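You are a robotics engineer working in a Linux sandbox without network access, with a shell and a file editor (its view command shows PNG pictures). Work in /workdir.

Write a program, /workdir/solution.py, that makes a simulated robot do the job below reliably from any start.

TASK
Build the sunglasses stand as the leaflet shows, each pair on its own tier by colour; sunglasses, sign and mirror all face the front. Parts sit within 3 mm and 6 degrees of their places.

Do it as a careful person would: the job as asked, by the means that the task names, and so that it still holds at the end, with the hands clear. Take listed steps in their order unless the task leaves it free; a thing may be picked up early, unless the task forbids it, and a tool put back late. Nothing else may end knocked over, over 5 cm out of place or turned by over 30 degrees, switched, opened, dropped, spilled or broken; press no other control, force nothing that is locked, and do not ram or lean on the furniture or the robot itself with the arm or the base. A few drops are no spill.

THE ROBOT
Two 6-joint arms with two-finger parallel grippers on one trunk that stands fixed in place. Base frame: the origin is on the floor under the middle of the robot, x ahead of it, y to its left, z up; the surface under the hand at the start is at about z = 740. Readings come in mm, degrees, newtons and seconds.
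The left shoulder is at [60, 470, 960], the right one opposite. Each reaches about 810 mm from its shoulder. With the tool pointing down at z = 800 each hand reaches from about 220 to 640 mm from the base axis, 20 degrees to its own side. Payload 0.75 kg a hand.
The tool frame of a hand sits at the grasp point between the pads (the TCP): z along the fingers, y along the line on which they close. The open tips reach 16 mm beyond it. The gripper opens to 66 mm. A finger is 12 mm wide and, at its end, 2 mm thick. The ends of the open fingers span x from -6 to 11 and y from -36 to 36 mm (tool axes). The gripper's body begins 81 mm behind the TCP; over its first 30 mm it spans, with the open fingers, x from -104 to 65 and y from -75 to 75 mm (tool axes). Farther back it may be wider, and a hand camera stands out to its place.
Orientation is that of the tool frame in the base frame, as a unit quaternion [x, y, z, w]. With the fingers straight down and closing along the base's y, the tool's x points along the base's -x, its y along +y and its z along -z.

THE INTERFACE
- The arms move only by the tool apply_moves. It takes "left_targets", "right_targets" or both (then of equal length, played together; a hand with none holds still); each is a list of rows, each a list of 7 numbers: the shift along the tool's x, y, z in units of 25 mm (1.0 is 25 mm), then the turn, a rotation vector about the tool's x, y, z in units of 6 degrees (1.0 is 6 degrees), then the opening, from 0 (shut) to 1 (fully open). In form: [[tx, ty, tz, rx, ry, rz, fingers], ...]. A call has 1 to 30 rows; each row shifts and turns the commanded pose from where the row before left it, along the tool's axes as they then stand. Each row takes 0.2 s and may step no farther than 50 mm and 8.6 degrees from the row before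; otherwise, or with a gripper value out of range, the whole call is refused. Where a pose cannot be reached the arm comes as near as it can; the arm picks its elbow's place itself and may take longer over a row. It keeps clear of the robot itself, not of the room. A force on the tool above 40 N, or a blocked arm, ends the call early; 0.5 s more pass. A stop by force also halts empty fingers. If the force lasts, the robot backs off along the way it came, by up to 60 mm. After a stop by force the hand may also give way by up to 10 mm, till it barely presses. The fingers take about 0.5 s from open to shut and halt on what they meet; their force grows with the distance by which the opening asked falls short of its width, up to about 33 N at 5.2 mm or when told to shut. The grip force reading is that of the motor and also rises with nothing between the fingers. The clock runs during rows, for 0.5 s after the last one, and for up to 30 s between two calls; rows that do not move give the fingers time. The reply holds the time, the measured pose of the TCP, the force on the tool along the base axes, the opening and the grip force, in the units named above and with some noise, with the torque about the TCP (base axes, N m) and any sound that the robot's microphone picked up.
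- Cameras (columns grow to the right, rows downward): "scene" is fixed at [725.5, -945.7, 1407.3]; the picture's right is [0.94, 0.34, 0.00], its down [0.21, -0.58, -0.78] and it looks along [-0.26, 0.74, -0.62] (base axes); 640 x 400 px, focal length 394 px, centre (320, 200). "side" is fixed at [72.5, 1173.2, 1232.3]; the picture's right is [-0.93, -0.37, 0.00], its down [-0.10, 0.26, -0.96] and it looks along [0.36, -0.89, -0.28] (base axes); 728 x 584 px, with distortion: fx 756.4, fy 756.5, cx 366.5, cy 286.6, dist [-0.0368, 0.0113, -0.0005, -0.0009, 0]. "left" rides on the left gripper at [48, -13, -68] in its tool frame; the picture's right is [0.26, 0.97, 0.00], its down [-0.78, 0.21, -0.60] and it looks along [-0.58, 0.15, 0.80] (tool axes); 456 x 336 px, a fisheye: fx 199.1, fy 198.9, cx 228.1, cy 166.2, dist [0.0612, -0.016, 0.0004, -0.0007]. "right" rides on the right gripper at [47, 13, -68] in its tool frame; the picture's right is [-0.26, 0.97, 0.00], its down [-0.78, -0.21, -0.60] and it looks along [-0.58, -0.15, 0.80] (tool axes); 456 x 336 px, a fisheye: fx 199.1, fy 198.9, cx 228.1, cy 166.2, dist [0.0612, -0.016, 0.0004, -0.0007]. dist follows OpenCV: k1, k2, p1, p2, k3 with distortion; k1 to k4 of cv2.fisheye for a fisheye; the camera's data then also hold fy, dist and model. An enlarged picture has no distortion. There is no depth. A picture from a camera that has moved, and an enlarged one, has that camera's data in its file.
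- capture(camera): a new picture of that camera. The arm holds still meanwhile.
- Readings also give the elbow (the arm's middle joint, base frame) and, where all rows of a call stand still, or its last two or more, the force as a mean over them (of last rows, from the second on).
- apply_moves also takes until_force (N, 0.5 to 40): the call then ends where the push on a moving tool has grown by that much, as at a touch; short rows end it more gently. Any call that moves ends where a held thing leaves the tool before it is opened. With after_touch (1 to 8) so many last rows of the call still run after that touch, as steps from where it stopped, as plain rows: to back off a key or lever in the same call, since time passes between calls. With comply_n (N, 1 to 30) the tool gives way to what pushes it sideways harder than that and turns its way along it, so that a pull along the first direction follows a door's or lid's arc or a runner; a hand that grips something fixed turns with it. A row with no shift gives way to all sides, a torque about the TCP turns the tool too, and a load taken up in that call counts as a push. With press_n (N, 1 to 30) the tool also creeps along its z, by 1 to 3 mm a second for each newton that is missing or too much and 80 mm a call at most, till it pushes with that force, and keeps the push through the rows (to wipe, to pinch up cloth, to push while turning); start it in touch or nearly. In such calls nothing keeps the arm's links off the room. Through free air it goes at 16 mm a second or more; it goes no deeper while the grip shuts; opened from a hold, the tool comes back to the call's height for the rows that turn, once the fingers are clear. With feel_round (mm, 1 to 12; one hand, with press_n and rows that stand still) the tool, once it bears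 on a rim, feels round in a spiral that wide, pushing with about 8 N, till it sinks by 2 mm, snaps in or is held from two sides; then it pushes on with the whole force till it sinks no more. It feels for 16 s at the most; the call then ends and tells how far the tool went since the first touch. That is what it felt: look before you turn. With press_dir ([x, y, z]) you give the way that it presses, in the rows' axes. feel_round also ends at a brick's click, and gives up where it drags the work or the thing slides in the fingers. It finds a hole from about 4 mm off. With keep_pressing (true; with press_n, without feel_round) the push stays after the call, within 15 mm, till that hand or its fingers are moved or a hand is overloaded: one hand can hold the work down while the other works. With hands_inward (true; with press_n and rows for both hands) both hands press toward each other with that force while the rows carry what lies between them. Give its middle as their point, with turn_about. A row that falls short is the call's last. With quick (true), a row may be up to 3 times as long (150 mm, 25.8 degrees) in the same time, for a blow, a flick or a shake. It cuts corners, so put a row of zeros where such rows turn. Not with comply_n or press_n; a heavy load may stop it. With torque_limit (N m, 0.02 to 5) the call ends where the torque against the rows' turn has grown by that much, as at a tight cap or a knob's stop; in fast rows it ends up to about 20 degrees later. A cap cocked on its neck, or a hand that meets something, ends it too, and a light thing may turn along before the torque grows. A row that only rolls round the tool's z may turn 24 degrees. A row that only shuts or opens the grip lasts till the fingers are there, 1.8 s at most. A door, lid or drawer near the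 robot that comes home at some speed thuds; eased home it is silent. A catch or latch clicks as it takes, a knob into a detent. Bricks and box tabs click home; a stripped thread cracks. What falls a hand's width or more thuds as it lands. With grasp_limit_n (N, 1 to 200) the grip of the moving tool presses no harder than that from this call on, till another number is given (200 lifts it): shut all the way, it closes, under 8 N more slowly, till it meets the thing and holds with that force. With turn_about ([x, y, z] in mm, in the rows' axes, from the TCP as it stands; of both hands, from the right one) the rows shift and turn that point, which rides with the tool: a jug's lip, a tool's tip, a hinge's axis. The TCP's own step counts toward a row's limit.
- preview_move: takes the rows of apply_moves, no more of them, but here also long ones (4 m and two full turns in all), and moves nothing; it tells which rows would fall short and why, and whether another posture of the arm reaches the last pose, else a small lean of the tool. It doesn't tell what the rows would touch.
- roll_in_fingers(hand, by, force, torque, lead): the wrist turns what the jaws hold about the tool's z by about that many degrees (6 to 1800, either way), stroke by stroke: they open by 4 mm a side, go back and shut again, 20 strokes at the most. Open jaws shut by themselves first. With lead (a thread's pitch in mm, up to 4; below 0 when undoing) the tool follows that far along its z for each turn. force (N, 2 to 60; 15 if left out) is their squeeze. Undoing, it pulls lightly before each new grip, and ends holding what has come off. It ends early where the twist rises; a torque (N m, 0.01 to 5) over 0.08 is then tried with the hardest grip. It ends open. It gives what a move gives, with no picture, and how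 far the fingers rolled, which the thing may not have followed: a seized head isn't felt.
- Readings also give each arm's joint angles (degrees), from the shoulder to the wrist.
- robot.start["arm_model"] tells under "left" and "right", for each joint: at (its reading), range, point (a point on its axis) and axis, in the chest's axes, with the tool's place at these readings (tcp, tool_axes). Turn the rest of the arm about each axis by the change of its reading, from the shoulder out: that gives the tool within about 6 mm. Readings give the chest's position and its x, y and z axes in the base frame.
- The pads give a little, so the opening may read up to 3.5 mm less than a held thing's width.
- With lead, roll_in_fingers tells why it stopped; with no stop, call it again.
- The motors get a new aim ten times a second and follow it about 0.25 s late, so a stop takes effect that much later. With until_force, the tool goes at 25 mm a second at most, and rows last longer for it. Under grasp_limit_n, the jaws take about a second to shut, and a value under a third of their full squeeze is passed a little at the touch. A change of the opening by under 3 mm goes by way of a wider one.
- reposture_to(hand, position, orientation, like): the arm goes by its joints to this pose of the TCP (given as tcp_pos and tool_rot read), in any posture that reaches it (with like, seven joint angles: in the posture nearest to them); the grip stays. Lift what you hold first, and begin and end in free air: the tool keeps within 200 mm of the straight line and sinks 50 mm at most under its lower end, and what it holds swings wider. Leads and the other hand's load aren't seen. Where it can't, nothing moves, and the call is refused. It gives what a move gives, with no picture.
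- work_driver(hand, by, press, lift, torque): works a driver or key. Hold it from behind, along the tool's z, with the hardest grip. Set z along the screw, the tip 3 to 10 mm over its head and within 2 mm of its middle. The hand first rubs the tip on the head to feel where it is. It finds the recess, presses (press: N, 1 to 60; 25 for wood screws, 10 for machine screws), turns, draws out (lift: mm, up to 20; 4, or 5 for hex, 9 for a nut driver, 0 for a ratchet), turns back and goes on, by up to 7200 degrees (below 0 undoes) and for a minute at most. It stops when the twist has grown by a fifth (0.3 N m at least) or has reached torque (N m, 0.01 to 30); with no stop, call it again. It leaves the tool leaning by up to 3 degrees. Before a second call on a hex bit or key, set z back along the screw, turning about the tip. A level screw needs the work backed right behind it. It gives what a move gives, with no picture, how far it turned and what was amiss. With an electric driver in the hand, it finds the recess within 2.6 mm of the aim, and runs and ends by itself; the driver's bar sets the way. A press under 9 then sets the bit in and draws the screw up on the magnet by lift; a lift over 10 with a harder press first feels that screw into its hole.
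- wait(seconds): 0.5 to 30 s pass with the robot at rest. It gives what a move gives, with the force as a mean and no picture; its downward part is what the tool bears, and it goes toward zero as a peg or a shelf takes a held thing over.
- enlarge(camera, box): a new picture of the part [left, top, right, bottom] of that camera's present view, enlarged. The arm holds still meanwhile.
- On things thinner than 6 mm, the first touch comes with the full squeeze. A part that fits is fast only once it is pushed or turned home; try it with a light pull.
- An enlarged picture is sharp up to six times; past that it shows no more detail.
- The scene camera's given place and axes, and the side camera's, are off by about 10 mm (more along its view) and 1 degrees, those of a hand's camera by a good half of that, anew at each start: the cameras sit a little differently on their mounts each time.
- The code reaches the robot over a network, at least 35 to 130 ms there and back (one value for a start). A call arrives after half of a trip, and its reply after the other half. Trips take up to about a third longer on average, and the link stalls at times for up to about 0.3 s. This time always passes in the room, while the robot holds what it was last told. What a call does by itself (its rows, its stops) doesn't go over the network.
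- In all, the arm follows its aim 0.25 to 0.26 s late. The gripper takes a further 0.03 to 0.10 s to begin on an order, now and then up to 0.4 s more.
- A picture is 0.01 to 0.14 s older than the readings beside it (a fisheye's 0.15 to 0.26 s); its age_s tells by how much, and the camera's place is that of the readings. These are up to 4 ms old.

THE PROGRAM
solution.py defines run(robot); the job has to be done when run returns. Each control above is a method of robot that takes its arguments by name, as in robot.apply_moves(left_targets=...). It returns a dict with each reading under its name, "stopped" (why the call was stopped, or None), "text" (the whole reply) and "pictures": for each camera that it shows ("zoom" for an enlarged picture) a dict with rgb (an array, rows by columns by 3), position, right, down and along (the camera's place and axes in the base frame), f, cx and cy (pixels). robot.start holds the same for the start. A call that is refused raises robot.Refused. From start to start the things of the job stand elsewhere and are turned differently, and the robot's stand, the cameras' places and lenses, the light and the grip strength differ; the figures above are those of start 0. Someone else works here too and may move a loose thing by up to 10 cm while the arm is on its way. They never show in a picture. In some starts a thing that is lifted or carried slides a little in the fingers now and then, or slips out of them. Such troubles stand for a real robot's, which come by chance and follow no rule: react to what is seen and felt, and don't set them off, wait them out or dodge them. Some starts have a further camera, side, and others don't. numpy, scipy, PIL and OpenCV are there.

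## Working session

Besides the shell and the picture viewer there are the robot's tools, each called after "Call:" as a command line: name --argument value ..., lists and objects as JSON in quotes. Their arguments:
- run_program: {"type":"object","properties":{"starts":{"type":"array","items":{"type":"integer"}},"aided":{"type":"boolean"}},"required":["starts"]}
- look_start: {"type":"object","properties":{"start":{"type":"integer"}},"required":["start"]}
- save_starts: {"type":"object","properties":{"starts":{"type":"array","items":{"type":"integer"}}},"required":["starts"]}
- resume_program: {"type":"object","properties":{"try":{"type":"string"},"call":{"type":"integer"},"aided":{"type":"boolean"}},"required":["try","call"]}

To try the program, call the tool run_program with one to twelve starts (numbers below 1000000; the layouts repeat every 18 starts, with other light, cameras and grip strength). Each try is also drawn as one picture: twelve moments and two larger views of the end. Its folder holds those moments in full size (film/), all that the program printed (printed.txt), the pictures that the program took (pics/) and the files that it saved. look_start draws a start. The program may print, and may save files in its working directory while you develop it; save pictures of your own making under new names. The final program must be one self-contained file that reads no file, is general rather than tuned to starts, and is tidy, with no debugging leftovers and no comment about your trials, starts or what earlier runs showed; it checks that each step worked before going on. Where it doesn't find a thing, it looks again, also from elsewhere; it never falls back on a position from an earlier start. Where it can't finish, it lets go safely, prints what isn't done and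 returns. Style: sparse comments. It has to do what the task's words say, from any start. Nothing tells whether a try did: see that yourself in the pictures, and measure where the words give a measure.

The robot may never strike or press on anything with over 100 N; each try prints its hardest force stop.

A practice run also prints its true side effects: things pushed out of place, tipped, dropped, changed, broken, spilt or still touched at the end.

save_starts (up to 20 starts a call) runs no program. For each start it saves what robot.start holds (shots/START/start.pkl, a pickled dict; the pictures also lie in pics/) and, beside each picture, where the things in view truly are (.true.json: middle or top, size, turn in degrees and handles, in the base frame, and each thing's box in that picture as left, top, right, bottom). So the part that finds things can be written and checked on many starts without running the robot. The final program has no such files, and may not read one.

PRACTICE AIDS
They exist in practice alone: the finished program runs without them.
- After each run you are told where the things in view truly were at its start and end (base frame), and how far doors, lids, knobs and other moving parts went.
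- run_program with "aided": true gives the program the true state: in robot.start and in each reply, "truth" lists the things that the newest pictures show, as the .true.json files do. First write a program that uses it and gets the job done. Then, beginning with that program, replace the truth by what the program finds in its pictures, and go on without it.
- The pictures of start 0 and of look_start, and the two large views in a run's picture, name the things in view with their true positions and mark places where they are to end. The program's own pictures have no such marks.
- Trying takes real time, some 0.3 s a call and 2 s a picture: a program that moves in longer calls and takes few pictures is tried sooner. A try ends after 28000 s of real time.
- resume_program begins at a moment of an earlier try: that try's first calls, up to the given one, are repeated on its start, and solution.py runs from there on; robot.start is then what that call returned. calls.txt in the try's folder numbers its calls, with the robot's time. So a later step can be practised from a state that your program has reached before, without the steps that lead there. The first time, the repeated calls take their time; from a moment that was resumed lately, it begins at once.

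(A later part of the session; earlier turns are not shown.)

```bash
cd /workdir; cat src/i_hands.py
```

```text
from h_cell import *  #D

# ---------------------------------------------------------------- picking and placing

GRIPS = {kind: Grips(kind) for kind in PINCHES}
HOVER = 55
IN_GRIP = np.array([0.7, 0.15, 0.7, 0.3, 1.5, 0.3])


def slip(before, after):
    """How far a held part has gone between the fingertips, and how far it has turned."""
    return norm(twist(pose(-PINCH) @ after @ inv(before) @ pose(PINCH)).reshape(2, 3), axis=1)


class Hands(Cell):
    """Picks parts up, slides them, sets them down and passes them from hand to hand."""

    def costs(self, kind, T, obstacles, rise=HOVER, only=True, away=raised):
        """What each grip of each arm costs on a part that lies at T."""
        grips, margin = GRIPS[kind], -3 * (self.setbacks > 3)
        costs = np.full((2, len(grips.costs)), np.inf)
        for arm, row, some in zip(self.arms, costs, np.broadcast_to(only, costs.shape)):
            row[some] = access(arm, T @ grips.poses[some], grips.openings[some], obstacles, rise, margin, away)
        return costs + grips.costs

    def watch(self, arm, part, *others, around=None):
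        points = np.r_[app(part.where(), part.shape.corners), frame(arm, app(part.where(), part.shape.centre), 35)]
        if around is not None:
            points = np.r_[points, app(around, lattice((-45, 45), (-45, 45), (-25, 10)))]
        return self.look(arm, points, part, *others)

    def find_in_hand(self, arm):
        """Looks for the held part where it may have slid down or turned between the fingers; tells whether it shows."""
        part, down, options = arm.held, -arm.tool()[2, :3] * [1, 0, 1], []
        pic, held = arm.zoom(frame(arm, app(arm.tool(), PINCH), 70)), part.T
        for far, turn in lattice((0, 12, 24, 36), (0, -20, 20, -40, 40)):
            self.put(part, pose(PINCH + far * down, spin(1, turn)) @ pose(-PINCH) @ held, 2 * SLID, arm)
            fit = self.fit(arm, pic, part)
            if fit.good and fit.score > 0.45 and fit.weakest > 0.22 and fit.strain < 3:
                options.append(((fit.score - 0.3) * np.sqrt(fit.extent), part.T, fit))
        _, T, fit = max(options, key=lambda option: option[0], default=(0, held, None))
        self.put(part, T, 2 * SLID, arm)
        if fit:
            self.absorb(arm, part, fit)
        dbg.log("INHAND", part.kind, slip(held, part.T), sorted(round(o[0], 1) for o in options)[::-1][:6], arm.width)  #D
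        dbg.looked(self, arm, pic, {part: self.fit(arm, pic, part)})  #D
        return bool(fit)

    def check_held(self, arm, *others, around=None):
        part, before = arm.held, arm.held.T
        self.blur([part], IN_GRIP)
        seen = self.watch(arm, part, *others, around=around)
        part.unseen = part not in seen and not (arm.width > 1 and (part.built or self.find_in_hand(arm)))
        if part.unseen:
            raise Trouble("the %s does not show in the hand" % part.kind)
        if slip(before, part.T).max() > 12:
            raise Trouble("the %s has slid in the fingers" % part.kind)
        return seen

    def close_on(self, part, arm, g, skew=0):
        """Takes the open hand the last way to a grip and shuts it; a skewed hand turns the part square to the pads."""
        grips = GRIPS[part.kind]
        grip, width, opening = grips.squared[g], grips.widths[g], arm.opening
        point = app(grip, PINCH)
        for _ in range(4):
            self.reach(arm, part.T @ about(point, skew, grips.pivot) @ grip, 0.3)
            miss = app(inv(part.T) @ arm.tool(), PINCH) - point
            dbg.log("  at grip", miss)  #D
            if norm(miss[:2]) < 2 and abs(miss[2]) < 1.2:
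                break
        arm.jaws(0)
        dbg.log("  width", arm.width, width)  #D
        if not -4.5 < arm.width - width < 2 + 0.4 * abs(skew) or arm.width < 1:
            arm.jaws(opening)
            raise Trouble("the fingers missed the %s" % part.kind)
        shift = app(inv(arm.tool()) @ part.T, point) - PINCH
        left = np.sign(skew) * np.clip(3 * (arm.width - width + 0.8), 0, abs(skew))
        doubt = np.array([2, 0.3, 2, 0.6, 2, 0.6]) + abs(skew) * np.array([0.05, 0.02, 0.03, 0.1, 0.05, 0.1])
        self.put(part, pose(shift * [1, 0, 1]) @ inv(about(point, left, grips.pivot) @ grip), doubt, arm)
        arm.held, arm.grip, arm.wide, part.unseen = part, g, opening, False

    def approach(self, part, arm, T):
        """Takes the hand to a pose over a part and makes sure that the part is there."""
        self.travel(arm, arm.joints(T))
        self.blur([part], on_table(1, 1))
        if part not in self.watch(arm, part):
            if not part.built:
                self.forget(part)
            raise Trouble("the %s is not where it was" % part.kind)

    def grasp(self, part, arm, g, skew=0, away=raised):
        """Takes the open hand to a part by sight and grips it."""
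        grips = GRIPS[part.kind]
        dbg.log("GRASP", part.kind, arm.name, g, part.T[:3, 3], "tilt", np.degrees(np.arcsin((part.T @ grips.poses[g])[2, 0])).round(), "skew", grips.skews[g], "at", app(grips.poses[g], PINCH))  #D
        grip = about(app(grips.poses[g], PINCH), skew) @ grips.poses[g]
        arm.opening = grips.openings[g] + 0.5 * abs(skew)
        self.approach(part, arm, away(part.T @ grip, HOVER))
        cost = access(arm, (part.T @ grip)[None], np.array([arm.opening]), self.obstacles(part), HOVER, -4, away)
        if np.isinf(cost[0]):
            raise Trouble("the %s has moved" % part.kind)
        self.reach(arm, away(part.T @ grip, 25))
        self.reach(arm, away(part.T @ grip, 5 + 0.4 * abs(grips.skews[g])))
        if part not in self.watch(arm, part) and part not in self.parts:
            raise Trouble("the %s has gone" % part.kind)
        self.close_on(part, arm, g, skew + grips.skews[g])

    def draw_out(self, arm):
        """Takes the part just gripped sideways from under whatever it would catch on when lifted."""
        part, tool = arm.held, arm.tool()
        points, obstacles = app(part.where(), part.shape.edges[::3, :3]), self.obstacles(self.the("holder"))

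        def gap(*shifts):
            return obstacles.distance(points + np.array(shifts)[:, None], table=False).min()

        def cost(shift):
            rising = gap(*(shift + np.outer(range(10, 91, 8), Z)))
            return norm(shift) + 12 * max(min(beside - 1, 5) - min(rising, gap(shift / 2 + 3 * Z)), 0)
        beside = gap(3 * Z)
        shifts = np.array([far * spin(2, way)[:, 0] for far, way in lattice((0, 15, 30, 45), range(0, 360, 30))])[11:]
        q, ease = reachable(arm, pose(shifts + 3 * Z) @ tool)
        free = (ease > -2) & (obstacles.clearance(arm, q, spheres(arm.width, arm), False) > 4)
        caught = part.kind not in SLOTS and cost(shifts[0]) > 15
        if caught and free.any() and norm(shift := min(shifts[free], key=cost)):
            dbg.log("DRAW", part.kind, shift, cost(shifts[0]), cost(shift))  #D
            self.lift(arm, 3, 0.3)
            self.reach(arm, pose(shift + 3 * Z) @ tool, 0.3)

    def pick(self, part, arm, g):
        self.grasp(part, arm, g)
        self.drawn.add(part.kind)
        if part.kind in SLOTS:
            self.jostle(2)
        self.draw_out(arm)
        self.lift(arm, HOVER - 10)
        self.check_held(arm)
        dbg.log("  held", twist(pose(-PINCH) @ part.T @ GRIPS[part.kind].squared[g] @ pose(PINCH)))  #D

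    def carry(self, arm, goal, pace=0.2, push=None):
        """Takes the held part to a pose; tells by how much the readings miss it."""
        self.reach(arm, goal @ inv(arm.held.T), pace, push)
        miss = twist(inv(goal) @ arm.held.where())
        dbg.log("  carry", " " if push is None else "T", miss, arm.force)  #D
        return miss

    def release(self, arm):
        part, T = arm.held, arm.held.where()
        arm.jaws(arm.wide)
        arm.held = None
        self.put(part, T, np.array([2, 2, 2, 1, 1, 1.5]))
        return part

    def drag(self, part, arm, g, goal, skew=0):
        """Slides a part over the table in the grip, without lifting it."""
        self.grasp(part, arm, g, skew)
        ahead = np.zeros(3)
        try:
            for _ in range(4):
                self.carry(arm, pose(ahead) @ goal, 0.15, 0)
                miss = (goal - part.where())[:3, 3] * [1, 1, 0]
                ahead += 0.8 * miss
                if norm(miss) < 4 or norm(ahead) > 40:
                    break
        finally:
            arm.relax()
            self.release(arm)
            height = TABLE + HOLDER_TOP * (part.kind in SLOTS)
            self.put(part, flat(*part.T[:2, 3], height, heading(part.T[:3, 0])), on_table(4, 4))
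            if part.kind in SLOTS:
                self.place_holder(part)
                self.jostle(1)
        self.lift(arm, HOVER)
        self.watch(arm, part)

    def pull(self, part, arm, hook, shift):
        """Dips the shut fingertips into a part's mortise and draws it over the table."""
        dbg.log("PULL", part.kind, arm.name, part.T[:3, 3], shift, (part.T @ hook)[:3, 2].round(2).tolist())  #D
        arm.opening = 0
        self.approach(part, arm, raised(part.T @ hook, HOVER))
        self.reach(arm, raised(part.T @ hook, 12))
        self.watch(arm, part)
        start = part.T
        for height in (3, 1):
            self.reach(arm, raised(start @ hook, height), 0.3)
        for way in (0, shift):
            self.reach(arm, pose(way - 7 * Z) @ start @ hook, 0.15, 0)
            dbg.log("  pull", twist(inv(start) @ arm.tool() @ inv(hook)), arm.force)  #D
        went = (arm.tool() - start @ hook)[:3, 3] * [1, 1, 0]
        self.put(part, pose(went) @ start, on_table(6, 8))
        self.lift(arm, HOVER)
        self.approach(part, arm, arm.tool())
        dbg.log("  pulled", (part.T - start)[:3, 3], twist(inv(start) @ part.T)[5])  #D
        if norm((part.T - start)[:3, 3]) < 20:
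            raise Trouble("the %s has not come nearer" % part.kind)

    def hold_again(self, arm, part, T):
        if part not in self.parts:
            self.parts.append(part)
            self.lost.pop()
        self.put(part, T, IN_GRIP, arm)
        arm.held = part

    def set_down(self, arm, goal):
        self.travel(arm, arm.joints(raised(goal, 35) @ inv(arm.held.T)))
        self.check_held(arm)
        self.carry(arm, raised(goal, 6))
        self.carry(arm, goal, push=0)
        hold, width = arm.held.T, arm.width
        part = self.release(arm)
        self.put(part, flat(*part.T[:2, 3], TABLE, heading(part.T[:3, 0])), on_table(3, 2))
        self.lift(arm, HOVER)
        if part not in self.watch(arm, part) and (part in self.parts or self.missing(part.kind)):
            arm.jaws(0)
            if abs(arm.width - width) < min(2, width - 1):
                self.hold_again(arm, part, hold)
                raise Trouble("the %s has come along on a finger" % part.kind)
            arm.jaws(arm.wide)

    def meeting(self, giver, costs):
        """A pose in the air for the held part and a grip on it for the other hand, given what each grip costs."""
        part, taker, obstacles = giver.held, self.other(giver), self.obstacles()
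        grips, own = GRIPS[part.kind], spheres(giver.wide, giver)
        own = Obstacles([], (app(inv(part.T), own[:, :3]), own[:, 3]), ROOM[:0])
        hands = np.array([spheres(opening, taker) for opening in grips.openings])
        gaps = own.distance(app(behind(grips.poses, np.array([[0], [20], [45]])), hands[..., :3]), hands[..., 3]).min(0)
        costs = np.where((gaps > 7) & (grips.skews == 0), costs + 2 * np.maximum(25 - gaps, 0), np.inf)
        T = pose(RNG.uniform((300, -200, 850), (540, 200, 1150), (5000, 3)), Rotation.random(5000, RNG).as_matrix())

        def effort(arm, tools):
            q, ease = reachable(arm, behind(tools, np.array([[0], [45]])))
            ease = np.where(abs(q[0] - q[1]).max(1) < 30, ease.min(0), -1)
            return q, np.where(ease > 3, 1.5 * np.maximum(20 - ease, 0) + 15 * (1 + tools[:, 2, 2]), np.inf)

        q, cost = effort(giver, T @ inv(part.T))
        rows = np.flatnonzero(np.isfinite(cost))
        rows = rows[obstacles.clearance(giver, q[:, rows], self.hand(giver)).min(0) > 35]
        best = (np.inf,)
        for g in np.argsort(costs)[:60]:
            if costs[g] < best[0]:
                other_q, total = effort(taker, T[rows] @ grips.poses[g])
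                total += cost[rows] + costs[g]
                for i in np.argsort(total)[:6]:
                    arms = Obstacles([], limb(giver, q[0, rows[i]], spheres(giver.wide, giver)[-len(BODY):]))
                    if (total[i] < best[0] and obstacles.clearance(taker, other_q[:, i], hands[g]).min() > 35
                            and arms.clearance(taker, other_q[:, i], hands[g][-len(BODY):]).min() > 25):
                        best = total[i], q[0, rows[i]], g
        if np.isinf(best[0]):
            raise Trouble("no way to pass the %s to the other hand" % part.kind)
        dbg.log("PASS", part.kind, giver.name, round(best[0]), "gap", gaps[best[2]].round(), giver.tool(best[1])[:3, 3], "at", app(grips.poses[best[2]], PINCH))  #D
        return best[1:]

    def hand_over(self, giver, costs):
        part, taker = giver.held, self.other(giver)
        q, g = self.meeting(giver, costs)
        self.travel(giver, q)
        self.check_held(giver)
        hold, grip, taker.opening = part.T, GRIPS[part.kind].poses[g], GRIPS[part.kind].openings[g]
        self.put(part, part.where(), np.array([5, 5, 5, 2, 2, 2]))
        giver.held = None
        try:
            self.travel(taker, taker.joints(behind(part.T @ grip, 45)), False)
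            for distance in (22, 4):
                if part not in self.watch(taker, part):
                    raise Trouble("the %s does not show in the other hand" % part.kind)
                self.reach(taker, behind(part.T @ grip, distance), 0.3)
            self.close_on(part, taker, g)
        except Trouble:
            self.hold_again(giver, part, hold)
            self.reach(taker, behind(taker.tool(), 25))
            raise
        giver.jaws(giver.wide)
        self.reach(giver, behind(giver.tool(), 45), 0.3)
        self.travel(giver, giver.home, False)
        self.check_held(taker)
```

```bash
cd /workdir; cat src/h_cell.py src/g_plan.py
```

```text
from g_plan import *  #D
import dbg  #D

# ---------------------------------------------------------------- looking and moving

RESTS = {kind: SHAPES[kind].rests() for kind in PINCHES if kind != "plinth"}
MOVABLE = set(RESTS) - set(SLOTS)
SLID = np.array([2.1, 0.35, 2.1, 1, 3.5, 0.9])


def in_workspace(xy):
    return (abs(xy - [540, -60]) < [340, 720]).all(1)


def turns(kind):
    return np.array([np.eye(4), HALF_TURN][:2 if SHAPES[kind].period == 180 else 1])


def nearest_rest(kind, T):
    """The way of lying on the table that is nearest to the pose T, and the cosine of the angle between them."""
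    rests = [rest @ turn for rest in (np.eye(4), *RESTS[kind]) for turn in turns(kind)]
    return max(((rest, rest[2, :3] @ T[2, :3]) for rest in rests), key=lambda pair: pair[1])


def frame(arm, target, half):
    """The corners of a square round the target that faces the arm's camera."""
    return target + half * lattice((-1, 1), (-1, 1), (0,)) @ arm.camera()[:3, :3].T


class Cell(World):
    """The two arms at the table: they look, find things and move without touching them."""

    def __init__(self, robot):
        super().__init__([Arm(robot, "right"), Arm(robot, "left")])
        self.lost, self.drawn, self.unsure, self.bounds, self.setbacks = [], set(), [], None, 0
        for arm in self.arms:
            arm.home = arm.ik(pose((310, arm.side * 540, 1040), pointing(arm.side * 15, 0)))

    def obstacles(self, *but, more=(), **others):
        things = [(part.shape, part.T) for part in self.parts if not part.hand and part not in but]
        return Obstacles(things + [*more], **others)

    def hand(self, arm):
        return spheres(max(arm.opening, arm.width), arm, arm.held and (arm.held.shape, arm.held.T))

    def other(self, arm):
        return self.arms[arm is self.arms[0]]

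    def travel(self, arm, goal, alone=True):
        """Takes an arm to a posture by a free way; unless both are to work together, the other makes room."""
        other = self.other(arm)
        if alone and abs(other.q - other.home).max() > 5:
            self.travel(other, other.home, False)
        if arm.adrift:
            arm.anchor()
        path = route(arm, goal, self.obstacles(balls=limb(other, other.q, self.hand(other))), self.hand(arm))
        if not path:
            raise Trouble("no free way for the %s arm" % arm.name)
        if arm.move(path):
            raise Trouble("the %s arm was stopped on its way" % arm.name)

    def reach(self, arm, T, pace=0.5, push=None, partly=False):
        """Moves the tool to the pose T in a straight line or, with partly, as far that way as it can go."""
        here = arm.tool()
        way = twist(inv(here) @ T)
        n = 1 + int(max(norm(way[:3]) / (6 if partly else 12), norm(way[3:]) / 4))
        q, ease = reachable(arm, np.array([here @ nudge(way * (i + 1) / n) for i in range(n)]))
        q = q[np.minimum.accumulate(ease) > (-5 if partly else -9)]
        if len(q) < n and not partly:
            raise Trouble("out of the %s arm's reach" % arm.name)
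        if len(q) and arm.move(q[(len(q) + 1) % 2::2] if partly else q, pace, push):
            raise Trouble("the %s arm was stopped" % arm.name)

    def lift(self, arm, height, pace=0.5):
        self.reach(arm, raised(arm.tool(), height), pace, partly=True)

    def look(self, arm, points, *first):
        """Takes a picture of these points and refines the poses of the known parts in it; tells which fitted."""
        pic = arm.zoom(points)
        self.age(arm)
        middle, fits, absent = np.mean(points, 0), {}, []
        nearest = sorted(self.parts, key=lambda p: norm(app(p.where(), p.shape.centre) - middle))
        for part in [*first, *(p for p in nearest if p not in first and p.hand in (None, arm))]:
            cam = app(self.predict(arm, part)[0], part.shape.edges[::9, :3])
            if len(fits) < 7 and (pic.inside(pic.project(cam)) & (cam[:, 2] > 15)).mean() > 0.25 * (part not in first):
                fits[part] = fit = self.track(arm, pic, part)
                plain = fit.expected > 0.5 and np.median(cam[:, 2]) < 430 and part.kind not in FIXTURES
                if plain and not (fit.good or part.built or part.hand) and fit.score < 0.3 and fit.fill < 0.75:
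                    absent.append(part)
        dbg.looked(self, arm, pic, fits)  #D
        for part in absent:
            self.forget(part)
        if any(self.missing(kind) for kind in SHAPES):
            self.discover(arm, pic)
        return [part for part, fit in fits.items() if fit.good]

    def track(self, arm, pic, part):
        """Fits a part where it should be, and also a little farther off if it is held or may have been moved."""
        fit = self.fit_hinged(arm, pic, part)
        if part.hand and fit.strain < 2 and fit.weakest > 0.28:  # it may be seen edge-on or from very close
            fit.good |= fit.n > 12 and fit.score > (0.3 if fit.n > 25 else 0.55)
        if part.hand or (not fit.good and not part.built and fit.expected > 0.4):
            before = self.cov.copy()
            slid = SLID * (np.array([3, 1, 3, 1, 3, 1]) if fit.weakest < 0.2 else 1) if fit.good else 3 * SLID
            self.blur([part], slid if part.hand else on_table(9, 7))
            self.cov[part.span, part.span] += LEANING * (part in self.slotted())
            wider = self.fit(arm, pic, part)
            better = wider.score * wider.n > 1.02 * fit.score * fit.n + 2 and wider.strain < 3
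            if wider.good and (better if fit.good else wider.score > 0.42):
                dbg.log("  wider", part.kind, fit.good and twist(inv(fit.T) @ wider.T), "%.2f %d" % (fit.score, fit.n))  #D
                fit = wider
            else:
                self.cov = before
        if fit.good:
            self.absorb(arm, part, fit)
        if part.kind in SLOTS and fit.score > 0.45 and fit.facing < -0.3 and not (part.hand or part.built):
            dbg.log("  flip", part.kind)  #D
            self.tie(part, part, HALF_TURN, on_table(0.5, 0.5))
        return fit

    def forget(self, part):
        dbg.log("  forget", part.kind, part.where()[:3, 3])  #D
        if part in self.parts:
            self.lost.append(part.where()[:3, 3])
            self.parts.remove(part)
        if part.hand:
            part.hand.held = None

    def view(self, target, distance, slope=0, skip=0, arms=None):
        """Takes the better placed arm to where it sees the target; tells which, or None."""
        obstacles = self.obstacles()
        options = [(cost + 15 * (arm.side * target[1] < 0) + 40 * bool(arm.held), arm, q) for arm in arms or self.arms
                   for cost, q in itertools.islice(viewpoints(arm, target, distance, obstacles, self.hand(arm), slope),
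                                                   skip, skip + 1)]
        if not options:
            return None
        _, arm, q = min(options, key=lambda option: option[0])
        self.travel(arm, q)
        return arm

    def scan(self, target, distance=330, slope=0, skip=0, span=0.58):
        arm = self.view(target, distance, slope, skip)
        if arm:
            self.look(arm, frame(arm, target, span * distance))

    def discover(self, arm, pic):
        """Looks for missing parts: upright at first, and lying in any way once something has been lost."""
        self.check_slots(arm, pic)
        wanted = [(kind, rest) for kind in SHAPES if self.missing(kind) and kind != "holder"
                  for rest in [pose((0, 0, HOLDER_TOP * (kind in SLOTS))), *RESTS.get(kind, []) * bool(self.lost)]]
        found = self.search(arm, pic, wanted, in_workspace, PROPPED * bool(self.lost))
        for part in [part for part in found if part in self.slotted()][:1]:
            self.place_holder(part)
        self.unsure += [part for part in found if self.lost and part.kind in RESTS and part not in self.slotted()]
        dbg.found(self, arm, pic, found)  #D

    def check_slots(self, arm, pic):
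        """A missing sign or mirror may still stand in the holder."""
        holder, doubt = self.the("holder"), on_table(6, 5)
        for kind in [kind for kind in SLOTS if holder and self.missing(kind)]:
            T = holder.T @ SLOTS[kind]
            fit = self.fit(arm, pic, Part(kind, SHAPES[kind], T, None), np.diag(doubt ** 2) + LEANING)
            if fit.good and fit.score > 0.44 and fit.weakest > 0.3 and fit.facing > 0.15:
                part = self.add(kind, T, doubt)
                self.jostle(2)
                self.absorb(arm, part, fit)

    def slotted(self):
        return [part for part in self.parts if part.kind in SLOTS and part.T[2, 2] > 0.9
                and not (part.hand or part.built)]

    def jostle(self, doubt):
        """The holder may have shifted, and what stands in it may have come to lean."""
        self.blur([self.the("holder"), *self.slotted()], on_table(doubt, doubt))
        for part in self.slotted():
            self.cov[part.span, part.span] += LEANING

    def identify(self, part):
        """Looks from several sides which way up a part lies that may have fallen, and whether it lies flat."""
        kind, shape = part.kind, SHAPES[part.kind]
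        size = shape.high - shape.low
        flipped = [part.T @ pose(shape.centre, R) @ pose(-shape.centre) for R in Rotation.create_group("O").as_matrix()
                   if abs(abs(R @ size) - size).max() < (3 if kind in STYLES else 17)
                   and (shape.period == 360 or R[:, 0].sum() > 0)]

        def height(T):
            return app(T, shape.corners)[:, 2].min() - TABLE
        poses = [lying(T, near[0]) for T in flipped if (near := nearest_rest(kind, T))[1] > 0.9]
        level = np.arange(len(poses) + len(flipped)) < len(poses)
        poses += [raised(T, max(-height(T), 0)) for T in flipped]
        doubts = [on_table(7, 5) + PROPPED * (not flat) for flat in level]
        guesses, (evidence, scores) = [Part(kind, shape, T, None) for T in poses], np.zeros((2, len(poses)))
        for slope, skip in ((15, 0), (50, 1), (40, 4)):
            if not (arm := self.view(app(part.T, shape.centre), 130 + shape.radius, slope, skip)):
                continue
            pic = arm.zoom(app(part.T, shape.corners), 0.08)
            self.age(arm)
            self.parts.remove(part)
            for i, guess in enumerate(guesses):
                root = adjoint(inv(guess.T) @ pose(app(guess.T, shape.centre))) * doubts[i]
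                fit = self.fit_hinged(arm, pic, guess, root @ root.T)
                if fit.good and height(arm.camera() @ fit.T) > -3.5:
                    guess.T, doubts[i] = arm.camera() @ fit.T, 0.4 * doubts[i]
                    evidence[i] += (fit.score - 0.2) * fit.fill * np.sqrt(fit.extent) * (1 if level[i] else 0.9)
                    scores[i] = max(scores[i], fit.score)
            self.parts.append(part)
            if evidence.any():
                best = guesses[evidence.argmax()]
                part.shape, part.folds = best.shape, best.folds
                self.put(part, best.T, doubts[evidence.argmax()] + 1)
            dbg.looked(self, arm, pic, {part: self.fit(arm, pic, part)})  #D
        dbg.log("IDENTIFY", kind, evidence, level.sum(), scores.round(2).tolist(), part.T[2])  #D
        rest, cosine = nearest_rest(kind, part.T)
        if scores.max() < 0.42:
            self.forget(part)
        elif cosine > 0.998:
            self.put(part, lying(part.T, rest), on_table(3, 2))
        else:
            self.put(part, raised(part.T, max(-height(part.T), 0)), np.array([3, 3, 2, 2, 2, 2]))

    def the(self, kind):
        return next((part for part in self.parts if part.kind == kind), None)

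    def place_holder(self, part):
        """The holder stands under the sign or the mirror, with the other of the two in its second slot."""
        holder = self.the("holder") or self.add("holder", part.T, np.ones(6))
        upright = inv(part.T) @ lying(part.T, pose(HOLDER_TOP * Z))
        self.tie(holder, part, upright @ inv(SLOTS[part.kind]), on_table(0.5, 0.5))
        for kind in set(SLOTS) - {part.kind} - self.drawn:
            self.tie(self.the(kind) or self.add(kind, part.T, np.ones(6)), holder, SLOTS[kind], on_table(0.5, 0.5))

    def calibrate(self, arm):
        """Looks at the fingers, half shut and open; against a poor background, again from elsewhere."""
        for turn, needed in ((20, 0.53), (-20, 0.5), (0, 0.45), (0, 0.35)):
            shots = []
            for opening in (24, OPEN):
                arm.jaws(opening)
                shots.append((arm.enlarge([120, 60, 336, 276]), arm.width))
            found = self.locate_camera(arm, shots, needed)
            dbg.log("MOUNT", arm.name, [found], arm.cal[MOUNT], max(self.trials)[0], len(self.trials))  #D
            if found:
                return
            self.travel(arm, arm.home + [turn, 0, 0, 0, 0, 0])

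    def survey(self):
        for arm in self.arms:
            self.calibrate(arm)
        for x, y in [(360, 330), (380, 110), (560, 110), (560, 350)]:
            self.scan(np.array([x, y, TABLE + 15]))
        for y in (240, 450, 0, -250, -500):
            if self.missing("leaflet"):
                self.scan(np.array([740, y, TABLE + 130]), 500, 65, span=0.7)
        for x, y in [(560, -110), (360, -130), (350, -350), (370, -550), (530, -520), (520, -320), (690, -520),
                     (690, -310), (690, -110)]:
            self.scan(np.array([x, y, TABLE + 15]))
        for part in [part for part in self.parts if part.score < 0.55 and part.kind in MOVABLE]:
            if part in self.parts and any(self.missing(kind) for kind in RESTS):
                self.parts.remove(part)  # it may have been taken for a part like it
                self.scan(part.T[:3, 3], 290)
        self.find_missing()
        self.mark_bounds()

    def mark_bounds(self):
        """The table's edge and other people's things may lie just beyond the stretch that the kit is laid out on."""
        corners = np.vstack([app(part.T, part.shape.corners)[:, :2] for part in self.parts if part.kind in PINCHES])
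        self.bounds = corners.min(0) - [5, 150], corners.max(0) + [50, 110]

    def within(self, points):
        """How far inside these bounds each row of points lies."""
        return np.minimum(points[..., :2] - self.bounds[0], self.bounds[1] - points[..., :2]).min((-2, -1))

    def find_missing(self):
        """Looks for what is missing, first near where it was lost, then all over and from other sides."""
        spots = lattice((330, 490, 650), range(450, -601, -175), (TABLE + 15,))
        near = np.r_[self.lost[-1][:2] if self.lost else (400, 500), TABLE + 15]
        spots = sorted(spots, key=lambda spot: norm(spot - near))
        ways = ((330, 0, 0), (300, 40, 1), (420, 50, 2))
        looks = [(spot, *way) for some in ([near], spots[:4], spots[4:]) for way in ways for spot in some]
        for look in looks:
            while self.unsure:
                if (part := self.unsure.pop()) in self.parts and not (part.hand or part.built):
                    self.identify(part)
            if not any(self.missing(kind) for kind in SHAPES):
                return
            self.scan(*look)
from f_world import *  #D

# ---------------------------------------------------------------- room to move

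FINGER = np.array([[x, y, z, r] for z, y, r, xs in (
    (14.5, 1.2, 1.5, (0, 3.3, 6.7)), (9, 2.9, 2.8, (-1.5, 3, 7.5)), (1, 4.9, 4, (-3, 2.5, 7.5)),
    (-10, 7.8, 6, (-5.5, 1.5, 8)), (-24, 11, 9.5, (-8, 8)), (-42, 13, 13, (-11, 10)), (-62, 13, 15, (-13, 12)))
    for x in xs])
BODY = np.array([[x, y, -98, 18] for x in (-14, 14) for y in (-60, -30, 0, 30, 60)] + [
    [-80, -16, -130, 30], [-80, 16, -130, 30], [-48, 0, -135, 22], [38, 0, -100, 12], [0, 0, -140, 35],
    [0, 0, -190, 40]])
ROOM = np.array([[0, 0, 500, 120, 600, 500], [0, 0, 455, 165, 520, 455], [0, 0, 500, 150, 100, 530],
                 [0, 0, TABLE - 500, 2000, 2000, 500]])


def spheres(opening, arm=None, load=None):
    """The hand, and the corners and edges of what it carries, as spheres in the tool's frame."""
    finger = FINGER + [0, opening / 2, 0, 0]
    balls = [finger, finger * [1, -1, 1, 1], BODY, [[*app(arm.mount, [0, 0, -9]), 17] if arm else [53, 0, -75, 22]]]
    if load:
        shape, T = load
        points = np.r_[shape.corners[:24], shape.edges[::max(1, len(shape.edges) // 70), :3]]
        balls.append(np.c_[app(T, points), np.zeros(len(points))])
    return np.vstack(balls)


def limb(arm, q, balls):
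    """The hand's spheres and the forearm's in the base frame, for each posture: middles and radii."""
    _, places, _ = arm.chain(q + arm.error(q))
    forearm = np.linspace(places[..., 3, :], places[..., 2, :], 8, axis=-2)
    return np.concatenate([app(arm.tool(q), balls[:, :3]), forearm], -2), np.r_[balls[:, 3], [43] * 8]


class Obstacles:
    def __init__(self, things, balls=(np.zeros((0, 3)), []), room=ROOM):
        """From (shape, pose) pairs and spheres."""
        frames = [T @ shape.frames for shape, T in things]
        self.frames = inv(np.concatenate([pose(balls[0]), *frames, pose(room[:, :3])]))
        self.halves = np.concatenate([0 * balls[0], *(shape.halves for shape, T in things), room[:, 3:]])
        self.radii = np.pad(balls[1], (0, len(self.halves) - len(balls[1])))

    def distance(self, points, radii=0.0, table=True):
        """The least gap to any box, for each row of points."""
        middle = points.reshape(-1, 3).mean(0)
        reach = norm(points - middle, axis=-1).max() + np.max(radii) + 50 + self.radii
        near = norm(np.maximum(abs(app(self.frames, middle[None])[:, 0]) - self.halves, 0), axis=1) < reach
        near[-1] &= table
        gap, flat_points = np.full(points.size // 3, 100.0), points.reshape(-1, 3).T.astype(np.float32)
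        for rows in np.array_split(np.flatnonzero(near), 1 + near.sum() * len(gap) // 300000):
            frames, halves = self.frames[rows].astype(np.float32), self.halves[rows, :, None].astype(np.float32)
            out = abs(frames[:, :3, :3] @ flat_points + frames[:, :3, 3:]) - halves
            gaps = np.sqrt((np.maximum(out, 0) ** 2).sum(1)) + np.minimum(out.max(1), 0) - self.radii[rows, None]
            gap = np.minimum(gap, gaps.min(0, initial=100))
        return np.minimum((gap.reshape(points.shape[:-1]) - radii).min(-1), 50.0)

    def clearance(self, arm, q, balls, table=True):
        """The gap between the obstacles and the hand or forearm, for each posture."""
        return self.distance(*limb(arm, q, balls), table)


def reachable(arm, T):
    """The postures for these tool poses, and how much ease each has left (below 0: out of reach)."""
    q = arm.joints(T)
    apart = norm(T[..., :2, 3] - arm.shoulder[:2], axis=-1)
    return q, np.minimum(arm.ease(q), (apart - 190) / 3)


def route(arm, goal, obstacles, balls):
    """Joint waypoints to the goal that keep well clear of things, lifting or drawing back the hand as needed."""
    nodes = [arm.q, goal]
    for T in arm.tool(np.array(nodes)):
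        inward = unit((arm.shoulder - T[:3, 3]) * [1, 1, 0])
        shifts = [up * Z + back * inward
                  for up, back in ((45, 0), (110, 0), (100, 60), (170, 40), (190, 110), (260, 90), (20, 130))]
        q, ease = reachable(arm, pose(shifts) @ T)
        nodes += list(q[ease > -4])
    nodes += [arm.home, np.r_[goal[0], arm.home[1:]], np.r_[arm.q[0], arm.home[1:]]]
    known = {}

    def length(i, j):
        return norm((nodes[i] - nodes[j]) * [1, 1, 1, 0.5, 0.5, 0.25]) + 6

    def risk(i, j):
        if (i, j) not in known:
            q = np.linspace(nodes[i], nodes[j], 3 + int(length(i, j) / 2.2))
            gap, tips = obstacles.clearance(arm, q, balls), arm.fk(q)[:, :3, 3]
            needed = np.minimum(22, np.min([g - 1 + 0.2 * norm(tips - p, axis=1) for g, p in ends], axis=0))
            known[i, j] = 12 * np.maximum(needed - gap, 0).max() + 1000 * (gap < np.minimum(needed - 2, 3)).any()
        return known[i, j]

    ends = list(zip(obstacles.clearance(arm, np.array(nodes[:2]), balls), arm.fk(np.array(nodes[:2]))[:, :3, 3]))
    paths = [(0, *via, 1) for n in range(3) for via in itertools.permutations(range(2, len(nodes)), n)]
    best, chosen = 1000, None
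    for cost, path in sorted((sum(length(*leg) for leg in itertools.pairwise(path)), path) for path in paths):
        for leg in itertools.pairwise(path):
            cost += risk(*leg) if cost < best else 0
        if cost < best:
            best, chosen = cost, path
    return chosen and [nodes[i] for i in chosen[1:]]


def pointing(yaw, tilt):
    """The tool's axes when it points down, leaning by tilt towards the heading yaw, with the camera trailing."""
    return spin(2, yaw) @ spin(1, -tilt) @ np.diag([-1.0, 1, -1])


def viewpoints(arm, target, distance, obstacles, balls, slope=0):
    """Postures from which the camera sees the target past the fingers, the steepest and easiest first."""
    turn, tilt, scale = lattice((0, -25, 25, -50, 50), (-10, 5, 20, 35, 50, 65), (1, 0.85, 1.2)).T
    R = pointing(heading(target - arm.shoulder) + turn, tilt)
    sight = unit([-0.24, 0.1 * arm.side, 1])
    T = pose(target - (R @ (arm.mount[:3, 3] + np.outer(distance * scale, sight))[..., None])[..., 0], R)
    q, ease = reachable(arm, T)
    cost = abs(tilt + 14 - slope) + 0.3 * abs(turn) + 100 * abs(scale - 1) + 3 * np.maximum(8 - ease, 0)
    for i in np.argsort(cost):
        if ease[i] > 0 and obstacles.clearance(arm, q[i:i + 1], balls)[0] > 25:
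            yield cost[i], q[i]


# ---------------------------------------------------------------- grips

ROUGH = 30


def pair(x, y, z, axis, width, cost=ROUGH):
    return [((x, y, z), axis, width, cost), ((-x, -y, z), axis, width, cost)]


def bar_pinches(high, end):
    return [((0, 0, high), Y, 24, 0), *pair(30, 0, high, Y, 24), *pair(end, 0, high, Y, 24, ROUGH + 10)]


def glasses_pinches(half):
    """The temples are hinged, so only the front is gripped, and off its middle, where a finger jams between rims."""
    return [*pair(3.5, 0, half + 8, Y, 6, 0), *pair(64, 0, half + 4, Y, 6), *pair(36.5, 0, 2 * half - 4, Y, 6),
            *(((x, 2.5, half), Z, 2 * half, ROUGH) for x in (-36.5, 36.5))]


PINCHES = {  # where the pads meet the part, the axis along which they close, the width there, and a cost
    "plinth": [((0, 8, 30), X, 24, 0), ((0, 20, 50), X, 12, 25), ((0, 26, 62), Y, 22, 29),
               *(((0, 26, 60), spin(1, roll)[:, 0], 15, 40) for roll in (-18, 18))],
    "beam": [((0, 0, 7.5), X, 28, 0), ((0, 0, 19.5), Y, 48, 20), *pair(0, 42, 6.5, X, 28),
             *pair(8, 42, 6, Z, 12), *pair(-8, 42, 6, Z, 12), ((0, 0, 14), X, 28, ROUGH)],
    "temple bar": [*bar_pinches(7.5, 62), *pair(30, 0, 5, Z, 10), *pair(0, 7, 5, Z, 10),
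                   *pair(79.5, 0, 17.6, X, 7, 150)],
    "grooved bar": [*bar_pinches(9, 50), *pair(30, 8, 7.5, Z, 15), *pair(-30, 8, 7.5, Z, 15), *pair(0, 8, 7.5, Z, 15)],
    "post": [((0, 0, 40), X, 24, 0), ((0, 0, 40), Y, 48, 6), ((0, 0, 74), X, 12, 20), ((0, 0, 74), Y, 22, 20),
             ((0, 0, 15), X, 24, ROUGH), ((0, 0, 15), Y, 48, ROUGH)],
    "cap": [((0, 0, 40), Y, 37.7, 0), ((0, 0, 40), X, 51.7, 8), ((0, 0, 22), Y, 37.7, ROUGH),
            ((0, 0, 22), X, 51.7, ROUGH), *pair(10, 0, 26.7, Z, 53.5), *pair(0, 5, 26.7, Z, 53.5)],
    "sign": [((0, 0, 19), Y, 5, 0), *pair(31, 0, 17, Y, 5), ((0, 0, -2), Y, 5, ROUGH),
             *pair(26, 2.5, 9, Z, 38), *pair(-26, 2.5, 9, Z, 38)],
    "mirror": [((0, 0, 50), Y, 6.2, 0), *pair(36, 0, 46, Y, 6.2), *pair(38, 0, 22, Y, 6.2),
               *pair(0, 2.5, -6, X, 36), *pair(28, 2.5, 31, Z, 62), *pair(-28, 2.5, 31, Z, 62)],
    "yellow sunglasses": glasses_pinches(21.5), "teal sunglasses": glasses_pinches(21),
    "pink sunglasses": glasses_pinches(23)}


SKEWS = {"temple bar": {24: (20, 35, 44)}, "grooved bar": {24: (20, 35, 44)}, "beam": {28: (20, 35)},
         "post": {12: (20, 35), 24: (20,)}, "cap": {37.7: (20,)}}  # by the width between the pads


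def skews(kind, width, tilt):
    """A part far out may be met askew: the shutting fingers then turn it or, if it is sunglasses, tip it forward."""
    if "sunglasses" in kind:
        return (14, 28) * (width == 6 and abs(tilt) < 55)
    angles = SKEWS.get(kind, {}).get(width, ()) * (26 < abs(tilt) < 55)
    return *angles, *np.negative(angles)


class Grips:
    """All the ways to hold one kind of part: tool poses in its frame, leaning about the line between the pads."""

    def __init__(self, kind):
        rows, self.pivot = [], 0 if "sunglasses" in kind else 2
        for (point, axis, width, cost), side, tilt in itertools.product(PINCHES[kind], (1, -1), range(-180, 180, 9)):
            down = Y if axis is Z else unit(axis[2] * axis - Z)
            grip = pose(point, np.c_[np.cross(side * axis, down), side * axis, down] @ spin(1, tilt)) @ pose(-PINCH)
            for skew in (0, *skews(kind, width, tilt)):
                opening = min(width + 14 + 0.75 * abs(skew), OPEN)
                rows.append((about(point, skew, self.pivot) @ grip, grip, width, opening, skew, cost + 1.5 * abs(skew)))
        columns = [np.array(column) for column in zip(*rows)]
        poses, openings = columns[0], columns[3]
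        own, hands = Obstacles([(SHAPES[kind], np.eye(4))], room=ROOM[:0]), np.array([spheres(o) for o in openings])
        coming = behind(poses, np.array([[0], [15], [35]]))
        free = own.distance(app(coming, hands[..., :3]), hands[..., 3]).min(0) > 1
        self.poses, self.squared, self.widths, self.openings, self.skews, self.costs = (c[free] for c in columns)
        self.firm = (self.costs < ROUGH) & (self.skews == 0)
        lowest = (app(self.squared, hands[free, :, :3])[..., 2] - hands[free, :, 3]).min(1)
        self.upright = (self.squared[:, 2, 2] < -0.55) & (lowest > 0.5) & (kind not in SLOTS)
        points, bodies = (app(self.poses, p[None]) for p in (PINCH, -120 * Z))
        crossed = abs(self.poses[:, :3, 1] @ self.poses[:, :3, 1].T) < 0.5
        apart = norm(points - points[:, 0], axis=2) > 20
        self.shareable = (crossed | apart) & (norm(bodies - bodies[:, 0], axis=2) > 195)


MORTISES = {"beam": 24, "temple bar": 10, "grooved bar": 12}  # the height of the hole in the middle of the top


def hooks(kind):
    """Tool poses, in a part's frame, at which a corner of the shut fingertips is at its mortise."""
    turn, tilt = lattice(range(0, 360, 15), (-54, -45, -36, 36, 45, 54)).T
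    return pose(MORTISES[kind] * Z, pointing(turn, tilt)) @ pose(-PINCH - 4 * Z - 4.8 * np.outer(np.sign(tilt), X))


def access(arm, T, openings, obstacles, rise, margin=0, away=raised):
    """What it costs the open hand to go to each of these poses, as a rule from above (infinite where it cannot)."""
    cost, rows = np.full(len(T), np.inf), np.flatnonzero((T[:, 2, 2] < 0.2) & (abs(T[:, 2, 1]) < 0.5))
    q, ease = reachable(arm, away(T[rows], np.array([0, 0.25, 0.6, 1])[:, None] * rise))
    ease, tilt = ease.min(0), np.degrees(np.arctan2(T[rows, 2, 0], -T[rows, 2, 2]))
    usable = (ease > margin) & (abs(q[0] - q[-1]).max(1) < 50)
    for opening in set(openings[rows[usable]]):
        some, balls = usable & (openings[rows] == opening), spheres(opening, arm)
        height = (app(T[rows[some]], balls[:, :3])[..., 2] - balls[:, 3] * np.where(balls[:, 3] > 5, 1.25, 1)).min(1)
        some[some] = height > TABLE + 0.5 + margin / 2
        if some.any():
            gap = obstacles.clearance(arm, q[:, some], balls, False).min(0)
            cost[rows[some]] = np.where(gap > 2 + margin / 2, 2.5 * np.maximum(12 - gap, 0), np.inf)
    cost[rows] += 1.5 * np.maximum(12 - ease, 0) + 8 * np.clip(4 - ease, 0, 4) + 0.12 * abs(tilt) + 0.1 * abs(tilt - 20)
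    return cost
```

```bash
cd /workdir; cat src/e_arm.py; grep -n -A28 "^PASS gbar" runs/044_start262/log.txt | cut -c1-220 | head -80
```

```text
from d_vision import *  #D
import dbg  #D

# ---------------------------------------------------------------- arms

JOINTS = [0, 1, 3, 4, 5, 6]
OFFSET, FLEX, BASE, LOCAL, MOUNT = slice(0, 6), slice(6, 12), slice(12, 18), slice(18, 24), slice(24, 30)
CALIBRATION = 30
LOCAL_DOUBT = np.array([1.0, 1.0, 1.0, 0.17, 0.17, 0.17])
FRICTION, DRAG = np.array([0.12, 0.15, 0.3, 0.1, 0.15, 0.12]), np.array([0, 0.085, 0, 0, 0, 0])
GIVE = np.array([0.16, 0.16, 0.145, 0.5, 0.5, 0.5])
OPEN, PINCH = 66.0, np.array([3.3, 0, 12])


def camera_pose(shot):
    axes = np.array([shot["right"], shot["down"], shot["along"]]).T
    return pose(shot["position"], Rotation.from_matrix(axes).as_matrix())


def fingers(width, top=-14.0, grow=0.8):
    """The two tapering fingers in the tool's frame."""
    shape, solids = Shape(), []
    for side in (-1, 1):
        tip = np.array([[-1.65, 0, 16], [8.35, 0, 16], [8.35, 1.67, 16], [-1.65, 1.67, 16]])
        root = np.array([[-12.2, 2.9, -14], [14.3, 2.9, -14], [14.3, 14.9, -14], [-12.2, 14.9, -14]])
        tip, root = ((ring + Y * width / 2) * [1, side, 1] for ring in (tip, tip + (root - tip) * (16 - top) / 30))
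        normals = side * unit(np.cross(root - tip, np.roll(tip, -1, 0) - tip))
        for i in range(4):
            shape.line(tip[i], root[i], normals[i - 1], normals[i], 0, BLACK, gap=0.7)
            shape.line(tip[i], tip[(i + 1) % 4], normals[i], Z, 0, BLACK, gap=0.7)
        solids.append(np.r_[np.c_[normals, (normals * tip).sum(1)], [[0, 0, 1, 16], [0, 0, -1, -top]]])
    shape.edges, shape.spots, shape.centre = np.array(shape.edges), np.zeros((0, 7)), np.zeros(3)
    shape.core, shape.screen = np.array(solids) - [0, 0, 0, 0.2], np.array(solids) + [0, 0, 0, grow]
    return shape


class Arm:
    """One arm: its kinematics, as read and as calibrated, and its moves."""

    def __init__(self, robot, name):
        self.robot, self.name, self.side = robot, name, 1 if name == "left" else -1
        model = robot.start["arm_model"][name]
        points, at = np.array(model["point"]), model["at"]
        upper = (points[3] - points[1]) @ spin(2, heading(points[5] - points[1])) @ spin(1, at[1])
        self.shoulder, self.limits = points[1] + robot.start["chest position"], np.array(model["range"])[JOINTS]
        self.limits[1, 1] += 1.5  # the stretched arm sags past its command
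        self.crook = np.degrees(np.arctan2(upper[0], upper[2]))
        self.lengths = norm(upper), norm(points[5] - points[3]), norm(model["tcp"] - points[5])
        self.cal, self.held, self.opening = np.zeros(CALIBRATION), None, OPEN
        self.read(robot.start)
        self.strain, self.bias = np.zeros(6), np.zeros(6)
        self.command, self.adrift = self.aim(self.q, 0), True
        self.lens = robot.start["pictures"][name]
        self.mount = inv(self.fk(self.q)) @ camera_pose(self.lens)
        self.white = Picture(self.lens).white

    def chain(self, q):
        """The tool's pose, and each joint's place and axis."""
        q = np.moveaxis(np.asarray(q, float), -1, 0)
        waist = spin(2, q[0])
        elbow = self.shoulder + self.lengths[0] * (waist @ spin(1, q[1] + self.crook))[..., 2]
        fore = waist @ spin(1, q[1] + q[2] - 90) @ spin(0, q[3])
        wrist = elbow + self.lengths[1] * fore[..., 0]
        R = fore @ spin(1, q[4] + 90) @ spin(2, q[5])
        shoulder = np.broadcast_to(self.shoulder, elbow.shape)
        axes = waist[..., 2], waist[..., 1], waist[..., 1], fore[..., 0], fore[..., 1], R[..., 2]
        places = shoulder, shoulder, elbow, wrist, wrist, wrist
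        return pose(wrist + self.lengths[2] * R[..., 2], R), np.stack(places, -2), np.stack(axes, -2)

    def fk(self, q):
        return self.chain(q)[0]

    def ik(self, T):
        a, b, c = self.lengths
        wrist = T[..., :3, 3] - c * T[..., :3, 2] - self.shoulder
        far = norm(wrist, axis=-1)
        rise = np.degrees(np.arccos(wrist[..., 2] / far))
        lean, bend = (np.degrees(np.arccos(np.clip(v, -1, 1))) for v in (
            (a * a + far * far - b * b) / (2 * a * far), (far * far - a * a - b * b) / (2 * a * b)))
        q = [heading(wrist), rise - lean - self.crook, bend + self.crook]
        R = np.swapaxes(spin(2, q[0]) @ spin(1, q[1] + q[2] - 90), -1, -2) @ T[..., :3, :3]
        wrist_angles = np.degrees([np.arctan2(R[..., 1, 2], -R[..., 2, 2]), np.arccos(np.clip(R[..., 0, 2], -1, 1)),
                                   np.arctan2(R[..., 0, 1], -R[..., 0, 0])])
        return np.stack([*q, *wrist_angles], -1)

    def weight(self, q):
        """The torque of the arm's own weight on each joint, in N m."""
        T, places, axes = self.chain(q)
        elbow, wrist, tcp = places[..., 2, :], places[..., 3, :], T[..., :3, 3]
        loads = ((7.8, 0.3 * self.shoulder + 0.7 * elbow, 1), (3.1, 0.65 * elbow + 0.35 * wrist, 2),
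                 (4.0, 0.2 * elbow + 0.8 * wrist, 3), (7.6, 0.6 * wrist + 0.4 * tcp, 4))
        return sum((np.cross(centre[..., None, :] - places, -load * Z) * axes).sum(-1) * (np.arange(6) <= joint)
                   for load, centre, joint in loads) / 1000

    def error(self, q):
        return self.cal[OFFSET] + self.cal[FLEX] * self.weight(q)

    def footing(self):
        return pose(self.shoulder) @ nudge(self.cal[BASE]) @ pose(-self.shoulder)

    def tool(self, q=None):
        """Where the tool truly is when the joints read q."""
        q = self.q if q is None else q
        return self.footing() @ self.fk(q + self.error(q)) @ nudge(self.cal[LOCAL])

    def joints(self, T):
        """What the joints read when the tool truly is at T."""
        q = self.ik(inv(self.footing()) @ T @ inv(nudge(self.cal[LOCAL])))
        return q - self.error(q - self.cal[OFFSET])

    def eye(self):
        return self.mount @ nudge(self.cal[MOUNT])

    def camera(self):
        return self.tool() @ self.eye()

    def sensitivity(self):
        """How the camera moves in the base frame with each number of the calibration."""
        T, places, axes = self.chain(self.q + self.error(self.q))
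        turns = np.r_[np.radians(np.cross(places, axes)).T, axes.T]
        return np.c_[turns, turns * self.weight(self.q), adjoint(pose(self.shoulder)), adjoint(T),
                     adjoint(T @ self.mount)]

    def ease(self, q):
        """How far, in degrees, a posture is from the joints' ends, a stretched elbow and a straight wrist."""
        end = np.minimum(q - self.limits[:, 0], self.limits[:, 1] - q).min(-1)
        awkward = np.minimum(q - [-100, -90, self.crook + 18, -125, 14, -180], [100, 90, 168, 125, 180, 180] - q)
        return np.minimum(awkward.min(-1), np.minimum(end - 1, 4 * (end - 3)))

    def read(self, reply):
        R = Rotation.from_quat(reply[self.name + "_tool_rot"]).as_matrix()
        self.q = self.ik(pose(reply[self.name + "_tcp_pos"], R))
        self.width, self.force = reply[self.name + "_grip_width"], np.array(reply[self.name + "_force"])

    def play(self, commands, rest=1, **options):
        """Sends the command through these joint angles, each at its pace; tells why it was stopped, if it was."""
        rows, here, q = [], self.fk(self.command), self.command
        for goal, pace in commands:
            way = self.fk(np.linspace(q, goal, 9))
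            steps = inv(way[:-1]) @ way[1:]
            size = 8 * max(norm(steps[:, :3, 3], axis=1).max() / 44, norm(rotvec(steps), axis=1).max() / 7.6)
            for T in self.fk(np.linspace(q, goal, int(size / pace) + 2)[1:]):
                rows.append([*(twist(inv(here) @ T) / [25, 25, 25, 6, 6, 6]), self.opening / OPEN])
                here = T
            q = goal
        rows += [[0, 0, 0, 0, 0, 0, self.opening / OPEN]] * rest
        for i in range(0, len(rows), 30):
            targets = {self.name + "_targets": np.array(rows[i:i + 30]).tolist()}
            reply = self.robot.apply_moves(**targets, **options)
            self.read(reply)
            if reply["stopped"] or "short by" in reply["text"]:
                dbg.log("STOP", reply["stopped"], [s for s in reply["text"].split("\n") if "short" in s])  #D
                self.command, self.adrift = self.aim(self.q, 0), True
                return reply["stopped"] or "a row fell short"
        self.command = q
        return None

    def anchor(self):
        """Rows only shift the command, so it is set outright whenever it is not known."""
        T, self.adrift = self.fk(self.command), False
        readings = self.command * [-self.side, 1, 1, -self.side, 1, -self.side]
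        try:
            self.read(self.robot.reposture_to(hand=self.name, position=T[:3, 3].tolist(),
                                              orientation=Rotation.from_matrix(T[:3, :3]).as_quat().tolist(),
                                              like=np.insert(readings, 2, 0).tolist()))
        except self.robot.Refused:
            self.adrift = True

    def aim(self, q, strain):
        """The command that brings the readings to q, against each joint's sag and friction."""
        load = self.weight(q)
        return q + self.bias - GIVE * load + (FRICTION + DRAG * abs(load)) * strain

    def move(self, path, pace=1.0, push=None):
        """Moves the readings through these postures; with push, in touch, it ends bearing down with so many newtons."""
        commands, q, strain = [], self.q, self.strain
        start, sent = self.q, self.command  #D
        for goal in path:
            wanted = np.where(abs(goal - q) > 0.06, np.sign(goal - q), strain)
            if (wanted != strain)[1:3].any() and (pace < 1 or not commands):
                commands.append((self.aim(q, np.where(wanted == strain, wanted, 0.7 * wanted)), max(pace, 0.5)))
            commands.append((self.aim(goal, wanted), pace))
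            before, q, strain = q, goal, wanted
        if push:
            T, places, axes = self.chain(q)
            torque = (np.cross(T[:3, 3] - places, -push * Z) * axes).sum(1) / 1000
            commands.append((self.aim(q, strain) + GIVE * torque, pace))
        stopped = self.play(commands)
        went = self.q - before
        self.strain = np.where(abs(went) > 0.25, np.sign(went), strain)
        if push is None and not stopped:
            self.bias += (0.7 if self.adrift else 0.25) * (self.command - self.aim(self.q, self.strain))
        dbg.moved(self, start, sent, path)  #D
        return stopped

    def relax(self):
        self.strain = np.zeros(6)
        self.play([(self.aim(self.q, 0), 0.5)])

    def jaws(self, opening, **options):
        self.opening = opening
        return self.play([], rest=2, **options)

    def zoom(self, points, margin=0.04):
        """An enlarged picture that shows these points of the base frame."""
        cam = app(inv(self.camera()), points)
        xy = np.clip(cam[:, :2] / np.maximum(cam[:, 2:], 1), [-1.3, -1.05], [1.3, 1.0])
        low, high = xy.min(0) - margin, xy.max(0) + margin
        rim = lattice(*np.linspace(low, high, 5).T)
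        lens = self.lens
        K = np.array([[lens["f"], 0, lens["cx"]], [0, lens["fy"], lens["cy"]], [0, 0, 1]])
        uv = cv2.fisheye.distortPoints(rim[None], K, np.array(lens["dist"]))[0].reshape(5, 5, 2)
        box = [uv[0, :, 0].max(), uv[:, 0, 1].max(), uv[-1, :, 0].min(), uv[:, -1, 1].min()]
        return self.enlarge(box)

    def enlarge(self, box):
        size = np.array(self.lens["rgb"].shape[1::-1])
        low = np.clip(box[:2], 0, size - 60)
        box = np.r_[low, np.clip(box[2:], low + 60, size)]
        shot = self.robot.enlarge(camera=self.name, box=[int(v) for v in box])["pictures"]["zoom"]
        dbg.SHOT[0] += 1  #D
        pic = Picture(shot, self.white)
        pic.mask_dark(moved(fingers(self.width, -60, 3).screen, inv(self.eye())))
        return pic
```

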